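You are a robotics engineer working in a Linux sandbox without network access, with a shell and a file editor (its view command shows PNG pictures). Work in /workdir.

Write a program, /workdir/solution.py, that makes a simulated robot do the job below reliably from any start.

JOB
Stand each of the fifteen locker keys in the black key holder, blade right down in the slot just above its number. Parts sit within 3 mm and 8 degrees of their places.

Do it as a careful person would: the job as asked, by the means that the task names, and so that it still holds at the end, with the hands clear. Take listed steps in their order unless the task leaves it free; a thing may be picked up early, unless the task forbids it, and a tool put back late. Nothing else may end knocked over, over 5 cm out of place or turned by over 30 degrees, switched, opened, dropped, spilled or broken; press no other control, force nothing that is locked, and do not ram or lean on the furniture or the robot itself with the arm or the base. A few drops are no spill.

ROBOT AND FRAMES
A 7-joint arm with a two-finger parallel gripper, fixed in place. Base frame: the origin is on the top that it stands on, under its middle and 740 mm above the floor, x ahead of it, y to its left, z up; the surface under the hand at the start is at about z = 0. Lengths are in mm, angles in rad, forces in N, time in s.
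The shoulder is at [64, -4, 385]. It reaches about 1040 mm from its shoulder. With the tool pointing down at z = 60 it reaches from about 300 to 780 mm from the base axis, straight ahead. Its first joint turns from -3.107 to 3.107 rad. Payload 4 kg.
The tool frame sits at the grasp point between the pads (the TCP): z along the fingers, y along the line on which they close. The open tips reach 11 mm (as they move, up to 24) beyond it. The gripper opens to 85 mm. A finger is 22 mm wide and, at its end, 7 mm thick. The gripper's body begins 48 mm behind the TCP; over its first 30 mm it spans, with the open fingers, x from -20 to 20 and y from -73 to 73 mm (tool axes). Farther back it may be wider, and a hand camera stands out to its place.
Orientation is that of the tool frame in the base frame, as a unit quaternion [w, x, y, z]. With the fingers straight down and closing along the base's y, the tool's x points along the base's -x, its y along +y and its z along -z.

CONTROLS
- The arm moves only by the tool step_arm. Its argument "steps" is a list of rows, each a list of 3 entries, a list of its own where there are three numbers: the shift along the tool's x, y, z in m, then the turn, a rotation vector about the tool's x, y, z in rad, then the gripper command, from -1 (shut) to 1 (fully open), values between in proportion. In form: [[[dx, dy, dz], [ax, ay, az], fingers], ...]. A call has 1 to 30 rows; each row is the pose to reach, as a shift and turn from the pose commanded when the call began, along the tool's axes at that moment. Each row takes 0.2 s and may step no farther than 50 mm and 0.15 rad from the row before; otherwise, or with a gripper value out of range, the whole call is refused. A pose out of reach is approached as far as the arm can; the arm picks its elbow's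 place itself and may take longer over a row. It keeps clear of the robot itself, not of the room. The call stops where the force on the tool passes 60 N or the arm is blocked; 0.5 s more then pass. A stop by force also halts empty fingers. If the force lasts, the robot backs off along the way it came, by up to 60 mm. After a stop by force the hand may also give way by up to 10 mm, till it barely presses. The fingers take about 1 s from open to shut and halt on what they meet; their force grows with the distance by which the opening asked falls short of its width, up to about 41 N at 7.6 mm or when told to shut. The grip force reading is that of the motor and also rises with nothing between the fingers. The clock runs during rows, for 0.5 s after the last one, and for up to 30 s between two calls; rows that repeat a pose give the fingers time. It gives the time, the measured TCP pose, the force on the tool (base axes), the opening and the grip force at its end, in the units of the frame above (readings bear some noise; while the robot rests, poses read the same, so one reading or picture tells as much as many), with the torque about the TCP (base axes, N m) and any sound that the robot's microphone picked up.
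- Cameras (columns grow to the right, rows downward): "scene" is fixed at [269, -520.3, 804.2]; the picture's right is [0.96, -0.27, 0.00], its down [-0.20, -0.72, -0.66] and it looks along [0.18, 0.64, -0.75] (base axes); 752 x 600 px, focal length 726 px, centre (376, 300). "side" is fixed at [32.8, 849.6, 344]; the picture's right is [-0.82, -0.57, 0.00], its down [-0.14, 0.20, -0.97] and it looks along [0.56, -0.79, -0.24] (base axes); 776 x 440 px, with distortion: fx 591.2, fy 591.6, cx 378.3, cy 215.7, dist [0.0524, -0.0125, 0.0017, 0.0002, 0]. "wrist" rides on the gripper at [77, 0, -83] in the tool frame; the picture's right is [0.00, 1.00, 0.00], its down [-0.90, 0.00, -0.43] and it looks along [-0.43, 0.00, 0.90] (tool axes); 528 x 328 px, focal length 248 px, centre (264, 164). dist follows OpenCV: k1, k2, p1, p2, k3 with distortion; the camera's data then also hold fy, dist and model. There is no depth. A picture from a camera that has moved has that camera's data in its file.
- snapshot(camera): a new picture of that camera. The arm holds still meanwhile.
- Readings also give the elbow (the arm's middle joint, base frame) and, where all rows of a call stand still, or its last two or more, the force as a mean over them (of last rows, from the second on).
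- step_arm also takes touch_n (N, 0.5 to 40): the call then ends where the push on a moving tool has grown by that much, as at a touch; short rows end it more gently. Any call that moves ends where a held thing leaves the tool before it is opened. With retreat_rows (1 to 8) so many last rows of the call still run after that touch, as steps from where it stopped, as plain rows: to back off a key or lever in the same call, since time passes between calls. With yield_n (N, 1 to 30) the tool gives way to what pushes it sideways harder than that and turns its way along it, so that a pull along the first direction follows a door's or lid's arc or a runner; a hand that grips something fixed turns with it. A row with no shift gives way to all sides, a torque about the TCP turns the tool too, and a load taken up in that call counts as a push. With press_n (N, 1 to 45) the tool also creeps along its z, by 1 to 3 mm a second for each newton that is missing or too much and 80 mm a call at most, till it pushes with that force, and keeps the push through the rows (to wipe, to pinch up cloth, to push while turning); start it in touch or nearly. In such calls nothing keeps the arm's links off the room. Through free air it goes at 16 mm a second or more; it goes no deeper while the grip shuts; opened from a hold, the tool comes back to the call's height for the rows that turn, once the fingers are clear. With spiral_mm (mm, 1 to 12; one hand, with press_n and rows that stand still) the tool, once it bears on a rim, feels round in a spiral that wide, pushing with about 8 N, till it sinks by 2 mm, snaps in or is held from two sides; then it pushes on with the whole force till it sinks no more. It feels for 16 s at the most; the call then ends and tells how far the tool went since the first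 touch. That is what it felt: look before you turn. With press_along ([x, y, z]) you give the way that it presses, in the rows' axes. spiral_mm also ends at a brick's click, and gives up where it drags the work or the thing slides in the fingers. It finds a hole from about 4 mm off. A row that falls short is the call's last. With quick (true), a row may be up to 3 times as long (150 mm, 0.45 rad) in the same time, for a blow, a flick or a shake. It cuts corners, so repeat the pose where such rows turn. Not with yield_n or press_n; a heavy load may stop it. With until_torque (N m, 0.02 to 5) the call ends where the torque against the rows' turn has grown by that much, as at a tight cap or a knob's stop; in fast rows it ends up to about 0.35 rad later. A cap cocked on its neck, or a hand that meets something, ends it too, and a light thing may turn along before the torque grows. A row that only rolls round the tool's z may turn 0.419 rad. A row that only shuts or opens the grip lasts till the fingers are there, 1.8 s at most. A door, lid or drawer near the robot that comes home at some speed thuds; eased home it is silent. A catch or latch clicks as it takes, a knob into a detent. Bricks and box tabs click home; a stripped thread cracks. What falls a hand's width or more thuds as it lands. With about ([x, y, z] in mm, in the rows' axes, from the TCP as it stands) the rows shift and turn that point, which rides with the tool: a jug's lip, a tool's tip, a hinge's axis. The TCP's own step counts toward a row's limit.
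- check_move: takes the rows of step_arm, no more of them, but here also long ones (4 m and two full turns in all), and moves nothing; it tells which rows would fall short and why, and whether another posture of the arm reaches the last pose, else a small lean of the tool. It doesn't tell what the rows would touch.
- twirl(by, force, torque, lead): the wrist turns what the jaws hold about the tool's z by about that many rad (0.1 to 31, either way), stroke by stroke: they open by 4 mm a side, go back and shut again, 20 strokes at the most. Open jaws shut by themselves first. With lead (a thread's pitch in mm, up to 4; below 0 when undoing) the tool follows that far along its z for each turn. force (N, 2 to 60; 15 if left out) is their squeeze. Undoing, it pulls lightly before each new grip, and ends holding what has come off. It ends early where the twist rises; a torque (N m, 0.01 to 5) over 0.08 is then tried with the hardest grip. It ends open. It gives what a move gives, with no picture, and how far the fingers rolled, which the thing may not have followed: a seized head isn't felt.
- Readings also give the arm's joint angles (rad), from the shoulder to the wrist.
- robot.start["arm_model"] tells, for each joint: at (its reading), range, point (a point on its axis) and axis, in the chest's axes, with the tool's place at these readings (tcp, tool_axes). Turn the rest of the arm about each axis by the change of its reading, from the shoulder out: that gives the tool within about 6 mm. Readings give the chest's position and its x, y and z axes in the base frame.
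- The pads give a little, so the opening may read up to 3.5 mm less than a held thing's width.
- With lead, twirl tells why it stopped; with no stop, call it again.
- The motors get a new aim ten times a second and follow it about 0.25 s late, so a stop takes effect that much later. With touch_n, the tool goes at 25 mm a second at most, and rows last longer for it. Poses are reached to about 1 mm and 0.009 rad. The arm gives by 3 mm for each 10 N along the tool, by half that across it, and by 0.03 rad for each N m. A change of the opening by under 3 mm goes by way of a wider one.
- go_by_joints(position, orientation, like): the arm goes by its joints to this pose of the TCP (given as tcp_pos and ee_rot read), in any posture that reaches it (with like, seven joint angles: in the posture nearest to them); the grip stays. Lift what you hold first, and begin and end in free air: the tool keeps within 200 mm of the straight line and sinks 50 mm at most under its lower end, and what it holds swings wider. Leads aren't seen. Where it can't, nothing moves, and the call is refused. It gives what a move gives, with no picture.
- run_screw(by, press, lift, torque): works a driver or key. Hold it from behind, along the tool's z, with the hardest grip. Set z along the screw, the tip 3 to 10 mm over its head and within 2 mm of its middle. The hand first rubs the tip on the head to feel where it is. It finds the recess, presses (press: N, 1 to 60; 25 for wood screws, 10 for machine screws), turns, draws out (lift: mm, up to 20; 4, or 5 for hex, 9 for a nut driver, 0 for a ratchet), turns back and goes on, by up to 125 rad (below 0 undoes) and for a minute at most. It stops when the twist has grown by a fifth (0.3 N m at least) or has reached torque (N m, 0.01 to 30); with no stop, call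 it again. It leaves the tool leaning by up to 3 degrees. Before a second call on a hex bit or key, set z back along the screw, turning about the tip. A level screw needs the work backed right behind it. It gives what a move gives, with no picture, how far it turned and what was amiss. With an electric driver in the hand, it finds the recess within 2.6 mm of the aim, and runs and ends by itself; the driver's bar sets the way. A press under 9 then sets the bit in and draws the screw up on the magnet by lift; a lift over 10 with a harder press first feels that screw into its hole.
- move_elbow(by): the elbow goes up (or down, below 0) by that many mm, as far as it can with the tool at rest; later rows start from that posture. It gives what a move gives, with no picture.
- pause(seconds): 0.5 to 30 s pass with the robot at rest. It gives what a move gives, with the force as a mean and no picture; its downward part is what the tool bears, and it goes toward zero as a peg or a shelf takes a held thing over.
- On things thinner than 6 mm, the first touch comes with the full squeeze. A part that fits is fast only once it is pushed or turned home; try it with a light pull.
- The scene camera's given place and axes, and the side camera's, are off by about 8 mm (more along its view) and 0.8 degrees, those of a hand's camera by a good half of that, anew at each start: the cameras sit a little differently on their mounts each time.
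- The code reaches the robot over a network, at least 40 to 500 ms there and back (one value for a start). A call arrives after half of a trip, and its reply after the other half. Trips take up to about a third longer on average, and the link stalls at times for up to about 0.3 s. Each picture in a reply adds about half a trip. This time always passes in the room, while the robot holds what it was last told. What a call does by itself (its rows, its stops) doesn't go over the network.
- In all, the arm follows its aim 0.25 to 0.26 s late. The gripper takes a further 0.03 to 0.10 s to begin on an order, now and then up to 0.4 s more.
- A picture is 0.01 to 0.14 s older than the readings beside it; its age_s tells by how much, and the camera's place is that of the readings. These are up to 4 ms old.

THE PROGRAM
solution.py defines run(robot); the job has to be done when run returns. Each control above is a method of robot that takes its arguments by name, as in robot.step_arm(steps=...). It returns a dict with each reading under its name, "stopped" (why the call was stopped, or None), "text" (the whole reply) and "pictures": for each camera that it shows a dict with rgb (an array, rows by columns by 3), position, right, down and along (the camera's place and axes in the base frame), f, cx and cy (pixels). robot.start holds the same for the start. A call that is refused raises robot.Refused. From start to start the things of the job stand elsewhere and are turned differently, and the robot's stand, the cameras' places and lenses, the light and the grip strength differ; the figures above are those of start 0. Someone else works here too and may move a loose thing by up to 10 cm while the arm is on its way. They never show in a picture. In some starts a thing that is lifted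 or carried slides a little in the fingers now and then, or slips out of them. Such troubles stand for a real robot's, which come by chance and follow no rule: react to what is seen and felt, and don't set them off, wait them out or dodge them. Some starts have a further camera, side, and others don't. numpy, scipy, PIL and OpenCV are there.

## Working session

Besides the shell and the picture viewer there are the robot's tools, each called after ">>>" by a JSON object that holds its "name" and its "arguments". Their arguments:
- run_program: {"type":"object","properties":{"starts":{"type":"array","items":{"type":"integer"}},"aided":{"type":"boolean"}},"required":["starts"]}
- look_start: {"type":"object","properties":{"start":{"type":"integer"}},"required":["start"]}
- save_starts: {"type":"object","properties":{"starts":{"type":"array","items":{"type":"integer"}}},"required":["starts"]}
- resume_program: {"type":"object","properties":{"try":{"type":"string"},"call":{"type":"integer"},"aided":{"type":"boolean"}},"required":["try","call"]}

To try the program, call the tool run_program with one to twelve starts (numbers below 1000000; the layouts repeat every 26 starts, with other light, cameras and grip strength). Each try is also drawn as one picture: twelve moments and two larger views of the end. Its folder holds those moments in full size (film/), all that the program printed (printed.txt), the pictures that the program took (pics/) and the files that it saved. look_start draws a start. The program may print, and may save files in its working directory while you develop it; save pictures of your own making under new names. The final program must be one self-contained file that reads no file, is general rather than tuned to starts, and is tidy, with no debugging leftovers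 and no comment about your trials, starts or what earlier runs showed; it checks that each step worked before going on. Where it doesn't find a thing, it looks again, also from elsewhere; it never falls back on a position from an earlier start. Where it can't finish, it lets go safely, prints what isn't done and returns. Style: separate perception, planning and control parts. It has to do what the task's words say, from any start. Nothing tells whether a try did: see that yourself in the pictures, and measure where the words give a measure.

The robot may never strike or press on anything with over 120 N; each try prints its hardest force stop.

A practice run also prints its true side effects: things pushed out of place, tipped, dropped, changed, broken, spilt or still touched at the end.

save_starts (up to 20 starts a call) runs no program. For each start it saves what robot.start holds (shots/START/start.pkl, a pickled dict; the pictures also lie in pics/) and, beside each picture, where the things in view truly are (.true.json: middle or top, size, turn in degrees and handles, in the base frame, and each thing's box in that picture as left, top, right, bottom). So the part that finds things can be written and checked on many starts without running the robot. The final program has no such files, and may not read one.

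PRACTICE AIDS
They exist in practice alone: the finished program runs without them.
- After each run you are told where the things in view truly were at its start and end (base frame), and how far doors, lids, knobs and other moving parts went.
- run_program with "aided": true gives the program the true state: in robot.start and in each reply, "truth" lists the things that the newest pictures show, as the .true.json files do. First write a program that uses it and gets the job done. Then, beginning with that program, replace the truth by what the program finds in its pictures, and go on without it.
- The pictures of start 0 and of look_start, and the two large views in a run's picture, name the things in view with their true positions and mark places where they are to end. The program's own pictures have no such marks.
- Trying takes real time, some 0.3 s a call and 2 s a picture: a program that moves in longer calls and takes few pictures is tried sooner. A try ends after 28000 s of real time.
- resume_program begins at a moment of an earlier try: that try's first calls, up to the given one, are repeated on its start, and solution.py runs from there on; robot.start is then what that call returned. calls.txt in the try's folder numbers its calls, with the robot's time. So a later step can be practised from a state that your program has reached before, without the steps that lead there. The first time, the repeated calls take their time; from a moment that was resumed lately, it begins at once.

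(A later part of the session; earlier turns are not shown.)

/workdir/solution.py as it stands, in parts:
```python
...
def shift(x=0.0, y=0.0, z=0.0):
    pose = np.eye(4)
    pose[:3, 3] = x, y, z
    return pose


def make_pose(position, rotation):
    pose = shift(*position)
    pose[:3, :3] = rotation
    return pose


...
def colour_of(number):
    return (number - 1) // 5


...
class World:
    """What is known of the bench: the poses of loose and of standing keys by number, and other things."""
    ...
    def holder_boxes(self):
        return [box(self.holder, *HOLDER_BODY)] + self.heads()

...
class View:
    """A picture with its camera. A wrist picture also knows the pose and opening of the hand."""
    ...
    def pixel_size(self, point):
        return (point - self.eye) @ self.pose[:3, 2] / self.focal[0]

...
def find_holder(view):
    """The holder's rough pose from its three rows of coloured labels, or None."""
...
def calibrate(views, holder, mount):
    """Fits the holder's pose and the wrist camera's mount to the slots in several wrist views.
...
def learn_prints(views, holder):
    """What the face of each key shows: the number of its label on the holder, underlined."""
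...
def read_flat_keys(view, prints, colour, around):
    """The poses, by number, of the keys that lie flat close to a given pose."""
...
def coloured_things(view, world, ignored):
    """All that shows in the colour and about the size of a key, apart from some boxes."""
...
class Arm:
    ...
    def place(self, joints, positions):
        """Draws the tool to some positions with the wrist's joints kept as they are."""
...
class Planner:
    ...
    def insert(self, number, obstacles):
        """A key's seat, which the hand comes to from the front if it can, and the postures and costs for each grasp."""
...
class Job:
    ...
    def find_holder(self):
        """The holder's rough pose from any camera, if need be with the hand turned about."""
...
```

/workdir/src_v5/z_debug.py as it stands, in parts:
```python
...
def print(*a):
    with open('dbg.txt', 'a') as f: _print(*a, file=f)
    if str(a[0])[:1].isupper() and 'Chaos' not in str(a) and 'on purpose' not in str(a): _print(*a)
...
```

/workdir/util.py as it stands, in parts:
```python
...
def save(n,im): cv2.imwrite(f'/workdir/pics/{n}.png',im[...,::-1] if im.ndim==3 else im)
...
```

```bash
cd /workdir; cat > /tmp/chk.py <<'E'
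import numpy as np
D={
66:(-135,"690 122 653 85 616 48 579 11 542 -25 650 162 614 125 577 88 539 51 503 15 610 201 574 164 537 127 500 91 463 54"),
67:(-135,"690 193 653 157 616 120 580 83 543 46 650 233 613 196 577 159 540 122 503 85 610 273 573 235 537 199 500 162 463 125"),
68:(-135,"690 122 653 86 616 49 580 12 543 -25 650 162 613 125 577 88 540 51 503 15 611 202 574 165 537 128 500 91 464 55"),
69:(-135,"725 157 688 121 651 84 614 47 578 10 686 197 648 160 612 124 575 87 538 50 646 237 609 201 572 163 535 127 499 90"),
70:(135,"158 -655 122 -617 84 -581 47 -544 11 -507 198 -615 161 -578 124 -541 87 -504 50 -467 237 -575 201 -538 163 -501 127 -465 90 -427"),
71:(180,"574 -351 522 -351 470 -351 418 -351 366 -351 574 -295 522 -295 470 -295 418 -295 366 -295 574 -239 522 -239 470 -239 418 -239 366 -239"),
72:(-90,"350 624 351 573 351 521 351 468 351 417 294 625 295 572 295 521 295 468 295 417 239 624 238 573 239 521 239 469 239 416"),
73:(-135,"654 87 618 51 581 13 544 -23 508 -60 615 127 578 90 541 53 505 16 468 -20 575 167 538 130 502 93 465 56 428 19"),
74:(-135,"690 193 653 156 616 119 580 83 543 46 650 233 614 196 577 159 540 122 503 86 611 272 574 236 537 199 500 162 464 125"),
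75:(-135,"690 193 653 157 617 119 579 82 542 45 651 232 614 196 577 159 540 122 503 85 611 272 574 235 537 198 500 162 464 125"),
76:(-135,"689 123 653 86 616 49 580 12 543 -25 650 162 613 126 577 89 540 52 503 15 610 202 573 165 537 128 500 91 464 55"),
77:(-135,"689 122 653 86 617 49 579 12 542 -25 651 162 614 125 576 89 540 52 503 14 611 202 574 165 537 128 500 91 463 55")}
g=np.array([complex((i%5-2)*52,(1-i//5)*56) for i in range(15)])
for s,(a,t) in D.items():
    v=np.array(t.split(),float); p=v[::2]+1j*v[1::2]
    r=p-g*np.exp(1j*np.radians(a)); print(s,np.round(r.mean(),1),'max off grid %.2f mm'%np.abs(r-r.mean()).max())
E
python3 /tmp/chk.py; ls runs/023_start67/pics | grep png | tr '\n' ' '; echo; sed -n 1,6p runs/023_start67/calls.txt | cut -c1-250; cmp solution.py runs/023_start67/solution.py && echo same
```

```text
66 (576.5+87.9j) max off grid 0.82 mm
67 (576.5+159.2j) max off grid 0.90 mm
68 (576.7+88.4j) max off grid 0.68 mm
69 (611.7+123.7j) max off grid 0.97 mm
70 (124-541j) max off grid 0.91 mm
71 (470-295j) max off grid 0.00 mm
72 (294.8+520.6j) max off grid 1.00 mm
73 (541.3+53.3j) max off grid 0.67 mm
74 (576.8+159.1j) max off grid 0.67 mm
75 (576.8+158.8j) max off grid 1.08 mm
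76 (576.5+88.7j) max off grid 0.78 mm
77 (576.6+88.5j) max off grid 0.93 mm
000_scene.png 000_side.png 000_wrist.png 003_wrist.png 010_wrist.png 017_wrist.png 021_wrist.png 029_wrist.png 033_wrist.png 037_wrist.png 038_scene.png 041_wrist.png 045_wrist.png 049_wrist.png 053_wrist.png 059_wrist.png 072_wrist.png 079_wrist.png 086_wrist.png 093_wrist.png 104_wrist.png 111_wrist.png 117_wrist.png 130_wrist.png 136_wrist.png 143_wrist.png 154_wrist.png 160_wrist.png 167_wrist.png 174_wrist.png 189_wrist.png 200_wrist.png 207_wrist.png 214_wrist.png 224_wrist.png 230_wrist.png 236_wrist.png 243_wrist.png 255_wrist.png 261_wrist.png 268_wrist.png 285_wrist.png 296_wrist.png 302_wrist.png 308_wrist.png 315_wrist.png 321_wrist.png 327_wrist.png 342_wrist.png 345_wrist.png 349_wrist.png 353_wrist.png 356_wrist.png 362_wrist.png 373_wrist.png 379_wrist.png 388_wrist.png 400_wrist.png 407_wrist.png 412_wrist.png 429_wrist.png 440_wrist.png 447_wrist.png 455_wrist.png 466_wrist.png 473_wrist.png 479_wrist.png 493_wrist.png 504_wrist.png 510_wrist.png 517_wrist.png 533_wrist.png 544_wrist.png 550_wrist.png 556_wrist.png 562_wrist.png 572_wrist.png 578_wrist.png 585_wrist.png 596_wrist.png 603_wrist.png 606_wrist.png 609_wrist.png 
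1 3.6 s go_by_joints
2 4.7 s pause
3 4.8 s snapshot
4 7.6 s go_by_joints
5 11.4 s go_by_joints
6 14.9 s go_by_joints
same
```

View /workdir/runs/023_start67/film.png

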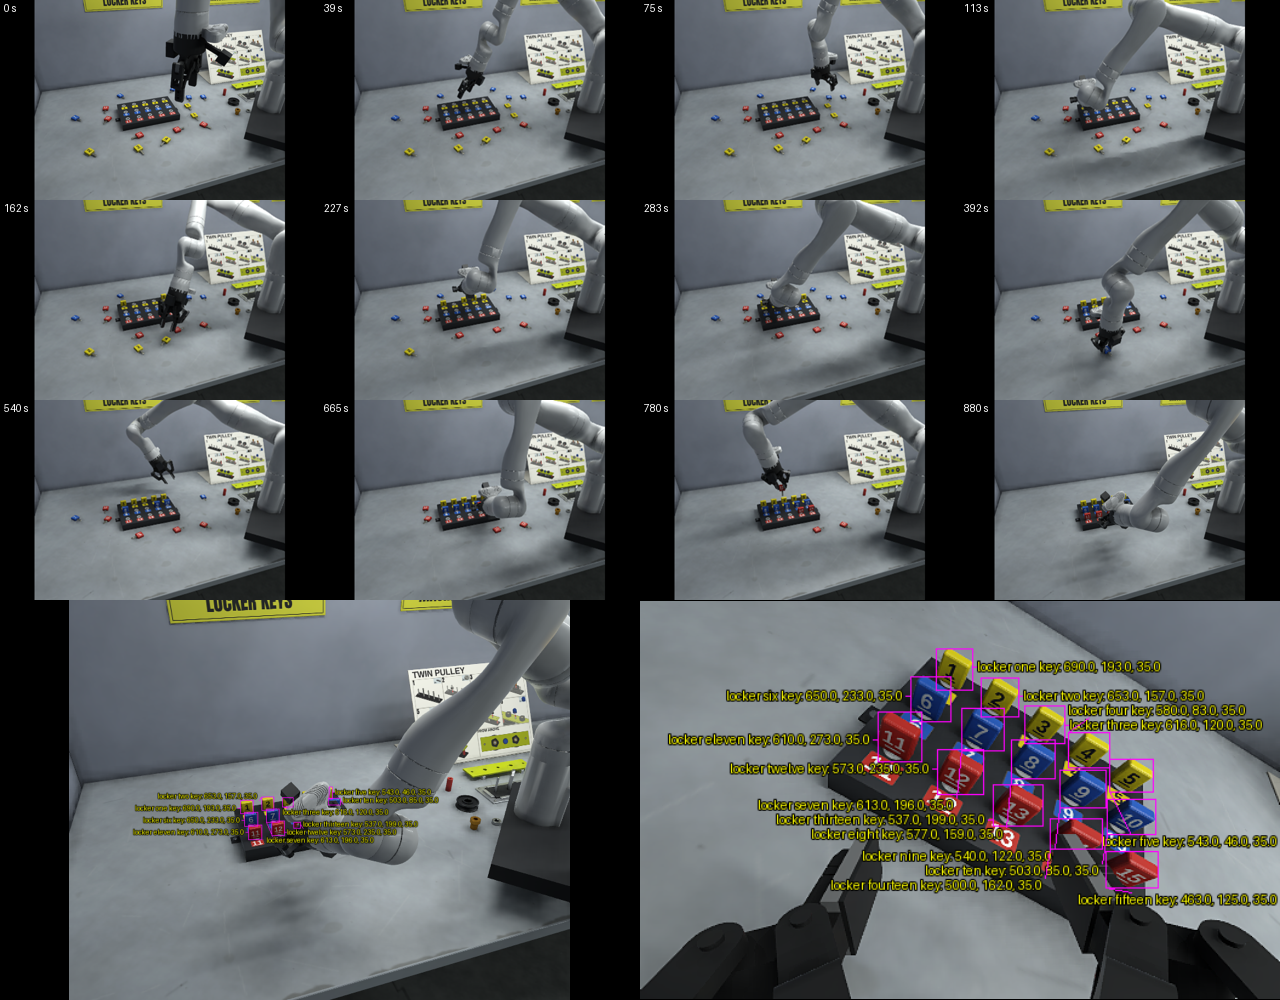

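```bash
cd /workdir; python3 - <<'E'
from PIL import Image, ImageDraw
names=['327','342','345','349','353','356','362','388']
W=Image.new('RGB',(4*400,2*400))
for i,n in enumerate(names):
    im=Image.open(f'runs/023_start67/pics/{n}_wrist.png'); w,h=im.size
    c=im.crop((w//2-60,h-150,w//2+60,h-30)).resize((400,400),Image.LANCZOS)
    ImageDraw.Draw(c).text((4,4),n,fill=(255,255,0))
    W.paste(c,((i%4)*400,(i//4)*400))
W.save('/tmp/k9.png')
E
awk '$1>=295 && $1<=365' runs/023_start67/calls.txt | cut -c1-80 | paste - - - | column -t -s$'\t'; ls runs/023_start67/pics | head -12; cat runs/023_start67/pics/342_wrist.json
```

```text
000_scene.json
000_scene.png
000_side.json
000_side.png
000_wrist.json
000_wrist.png
003_wrist.json
003_wrist.png
010_wrist.json
010_wrist.png
017_wrist.json
017_wrist.png
{"position": [456.0, 371.1, 280.5], "right": [-0.2519, -0.9678, -0.0022], "down": [-0.9572, 0.2488, 0.1478], "along": [-0.1426, 0.0394, -0.989], "f": 247.6, "cx": 264.0, "cy": 164.0, "age_s": 0.093}bash: column: command not found
```

View /tmp/k9.png

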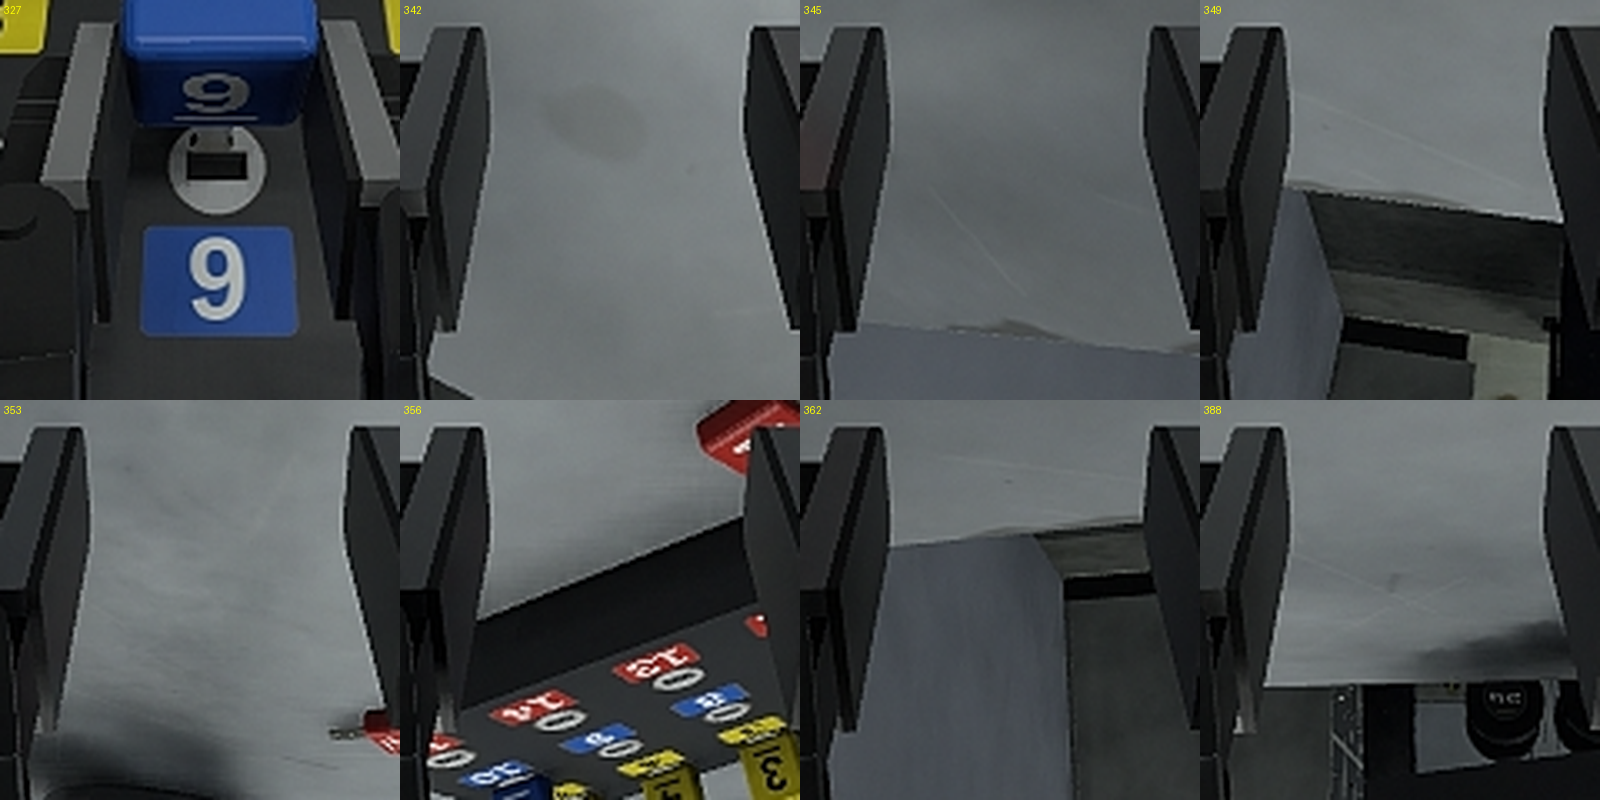

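```bash
cd /workdir; python3 - <<'E'
from PIL import Image, ImageDraw
names=['296','302','308','315','321','327','373','261']
W=Image.new('RGB',(4*400,2*400))
for i,n in enumerate(names):
    im=Image.open(f'runs/023_start67/pics/{n}_wrist.png'); w,h=im.size
    c=im.crop((w//2-60,h-180,w//2+60,h-60)).resize((400,400),Image.LANCZOS)
    ImageDraw.Draw(c).text((4,4),n,fill=(255,0,255))
    W.paste(c,((i%4)*400,(i//4)*400))
W.save('/tmp/k9.png')
E
awk '$1>=255 && $1<=312' runs/023_start67/calls.txt | cut -c1-80 | paste - - - ; for n in 296 302 308 315 321 327 373; do cat runs/023_start67/pics/${n}_wrist.json; echo; done
```

```text
255 418.8 s pause	256 418.9 s snapshot	257 419.9 s step_arm
258 421.6 s step_arm	259 422.4 s step_arm	260 423.2 s step_arm
261 424.3 s pause	262 424.4 s snapshot	263 425.4 s step_arm
264 427.0 s step_arm	265 427.8 s step_arm	266 428.6 s step_arm
267 429.7 s pause	268 429.8 s snapshot	269 430.8 s step_arm
270 432.4 s step_arm	271 433.3 s step_arm	272 434.1 s step_arm
273 435.2 s pause	274 435.3 s snapshot	275 436.2 s step_arm
276 437.8 s step_arm	277 438.6 s step_arm	278 439.4 s step_arm
279 440.6 s pause	280 440.7 s snapshot	281 441.6 s step_arm
282 443.2 s step_arm	283 444.0 s step_arm	284 444.8 s step_arm
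285 445.9 s pause	286 446.0 s snapshot	287 447.0 s step_arm
288 448.7 s step_arm	289 449.5 s step_arm	290 450.5 s step_arm
291 453.7 s go_by_joints	292 455.6 s go_by_joints	293 457.9 s go_by_joints
294 460.5 s step_arm	295 461.9 s step_arm	296 463.1 s step_arm
297 464.6 s step_arm	298 468.2 s go_by_joints	299 469.4 s pause
300 469.5 s snapshot	301 474.6 s go_by_joints	302 475.7 s pause
303 475.9 s snapshot	304 478.4 s go_by_joints	305 480.6 s go_by_joints
306 481.8 s pause	307 481.9 s snapshot	308 485.6 s go_by_joints
309 486.8 s pause	310 486.9 s snapshot	311 489.4 s go_by_joints
312 490.6 s pause		
{"position": [503.0, 158.2, 198.4], "right": [-0.7017, -0.7124, 0.0018], "down": [-0.6006, 0.5904, -0.5392], "along": [0.383, -0.3794, -0.8422], "f": 247.6, "cx": 264.0, "cy": 164.0, "age_s": 0.101}
{"position": [503.0, 158.6, 197.7], "right": [-0.7018, -0.7124, -0.0037], "down": [-0.5943, 0.5884, -0.5482], "along": [0.3928, -0.3825, -0.8363], "f": 247.6, "cx": 264.0, "cy": 164.0, "age_s": 0.107}
{"position": [502.2, 159.3, 197.6], "right": [-0.7022, -0.7121, -0.0009], "down": [-0.592, 0.5845, -0.555], "along": [0.3957, -0.3891, -0.8318], "f": 247.6, "cx": 264.0, "cy": 164.0, "age_s": 0.103}
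{"position": [502.8, 159.8, 197.2], "right": [-0.7025, -0.7116, -0.003], "down": [-0.5937, 0.5883, -0.5489], "along": [0.3923, -0.3839, -0.8359], "f": 247.6, "cx": 264.0, "cy": 164.0, "age_s": 0.116}
{"position": [502.0, 159.5, 198.7], "right": [-0.7023, -0.7119, -0.0007], "down": [-0.5918, 0.5843, -0.5553], "along": [0.3957, -0.3896, -0.8316], "f": 247.6, "cx": 264.0, "cy": 164.0, "age_s": 0.098}
{"position": [503.0, 158.3, 197.6], "right": [-0.7021, -0.7121, -0.0035], "down": [-0.5941, 0.5883, -0.5486], "along": [0.3926, -0.3831, -0.8361], "f": 247.6, "cx": 264.0, "cy": 164.0, "age_s": 0.104}
{"position": [503.3, 158.1, 198.1], "right": [-0.7014, -0.7128, 0.0032], "down": [-0.6026, 0.5905, -0.5368], "along": [0.3806, -0.3785, -0.8437], "f": 247.6, "cx": 264.0, "cy": 164.0, "age_s": 0.092}
```

View /tmp/k9.png

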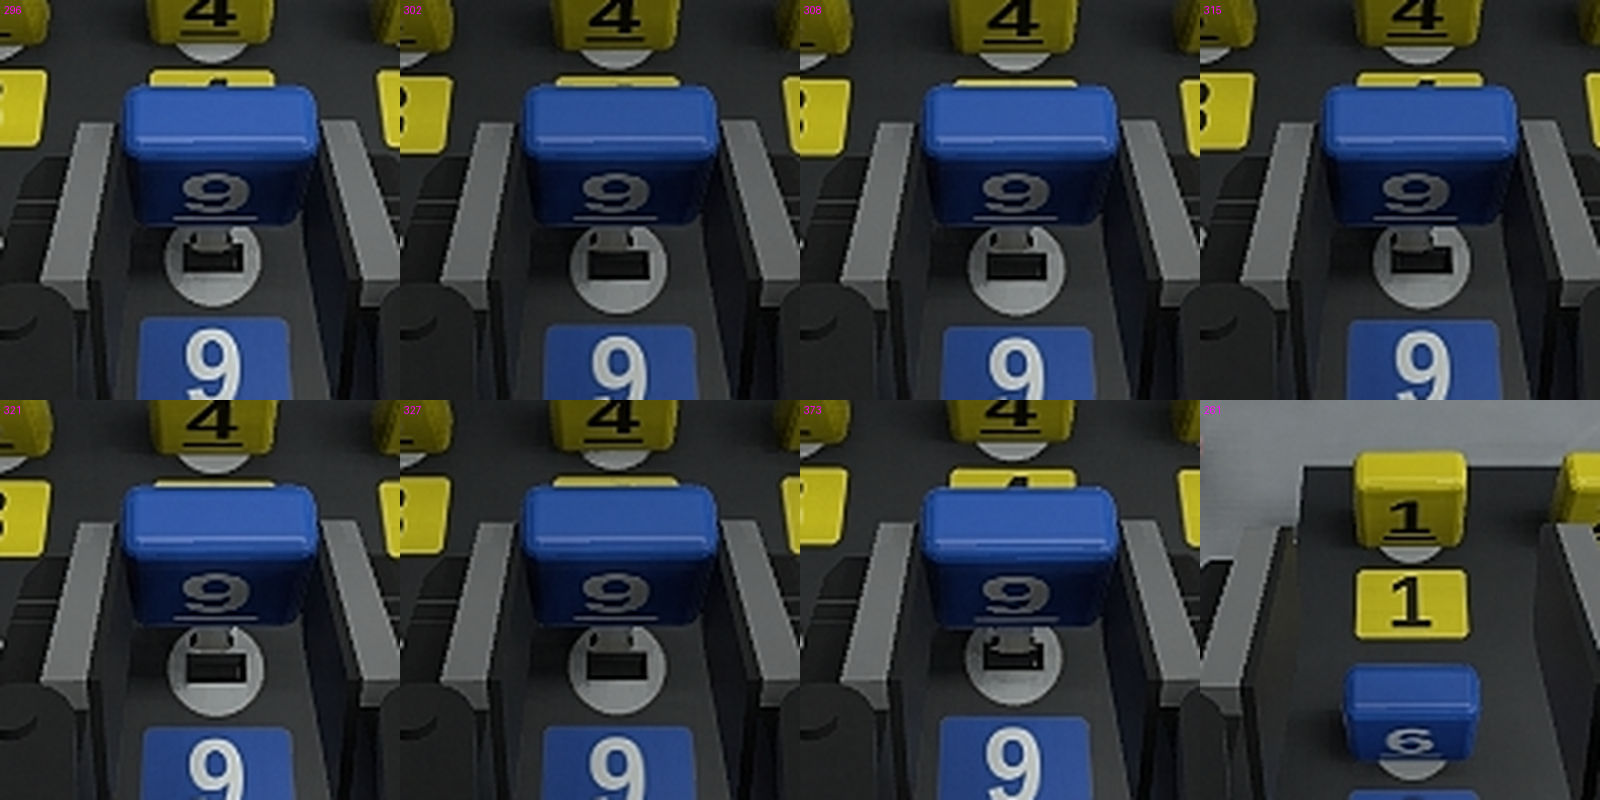

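```bash
cd /workdir; cat > /tmp/eg.py <<'E'
import sys, glob, json, numpy as np
sys.dont_write_bytecode=True
sys.path.insert(0,'/workdir')
import solution as S
from PIL import Image
def load(p):
    d=json.load(open(p[:-4]+'.json')); d['rgb']=np.array(Image.open(p).convert('RGB')); return S.View(d)
for run,key in (('022_start55',5),('022_start60',1),('022_start62',5),('023_start74',8)):
    ps=sorted(glob.glob(f'runs/{run}/pics/*_wrist.png'))
    vs=[load(p) for p in ps]
    tour=[S.View(v.picture,v.pose@np.linalg.inv(M),M,85) for M in [S.make_pose((77,0,-83),np.array([[0,1,0],[-.9028,0,-.43],[-.43,0,.9028]]).T)] for v in vs]
    h=S.find_holder(vs[1]); M=np.linalg.inv(tour[0].tool)@tour[0].pose
    h,m,n=S.calibrate(tour[1:7],h,M)
    pr=S.learn_prints(tour[1:7],h)
    last=None
    for p,v in zip(ps,tour):
        v.pose=v.tool@m
        w=S.World(h,m)
        for t in S.coloured_things(v,w,[w.holder_boxes()]*3):
            if t.colour==S.colour_of(key) and 0<v.pixel_size(t.place)<1.3:
                k=S.read_flat_keys(v,pr,t.colour,S.shift(*t.place[:2],w.bench+6))
                if key in k:
                    q=k[key][:2,3]
                    print(run,key,p[-13:-10],q.round(0),'' if last is None else 'moved %.0f'%np.linalg.norm(q-last)); last=q
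E
timeout 550 python3 /tmp/eg.py; md5sum solution.py
```

```text
022_start55 5 007 [ 280. -302.] 
022_start55 5 024 [ 280. -302.] moved 0
022_start55 5 028 [ 280. -302.] moved 0
022_start55 5 040 [ 280. -301.] moved 1
022_start55 5 049 [ 280. -301.] moved 0
022_start55 5 061 [ 277. -214.] moved 87
022_start55 5 065 [ 278. -215.] moved 0
022_start55 5 069 [ 278. -214.] moved 1
022_start55 5 072 [ 277. -215.] moved 1
022_start55 5 076 [ 278. -215.] moved 0
022_start55 5 082 [ 278. -214.] moved 0
022_start60 1 036 [208. 252.] 
022_start60 1 084 [209. 252.] moved 1
022_start60 1 096 [248. 221.] moved 50
022_start60 1 100 [249. 221.] moved 1
022_start60 1 103 [248. 222.] moved 1
022_start60 1 107 [248. 221.] moved 0
022_start60 1 110 [248. 221.] moved 0
022_start60 1 116 [248. 221.] moved 0
022_start62 5 003 [350. 240.] 
022_start62 5 011 [350. 240.] moved 0
022_start62 5 037 [350. 240.] moved 0
022_start62 5 118 [350. 241.] moved 1
022_start62 5 130 [392. 199.] moved 59
022_start62 5 133 [392. 199.] moved 0
022_start62 5 137 [391. 200.] moved 0
022_start62 5 141 [391. 199.] moved 0
022_start62 5 147 [392. 199.] moved 1
022_start62 5 158 [391. 199.] moved 1
023_start74 8 032 [ 455. -114.] 
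023_start74 8 036 [ 455. -113.] moved 0
023_start74 8 101 [ 455. -114.] moved 0
023_start74 8 121 [ 455. -113.] moved 0
023_start74 8 128 [ 455. -114.] moved 0
023_start74 8 202 [ 456. -113.] moved 1
023_start74 8 252 [ 455. -114.] moved 1
023_start74 8 258 [ 455. -114.] moved 0
023_start74 8 304 [ 455. -114.] moved 0
023_start74 8 314 [455. -63.] moved 51
023_start74 8 317 [455. -63.] moved 0
023_start74 8 321 [455. -63.] moved 0
023_start74 8 324 [455. -62.] moved 0
023_start74 8 327 [454. -63.] moved 1
023_start74 8 334 [455. -63.] moved 0
3f69a5eb740d66a9661a86d9d101c50d  solution.py
```

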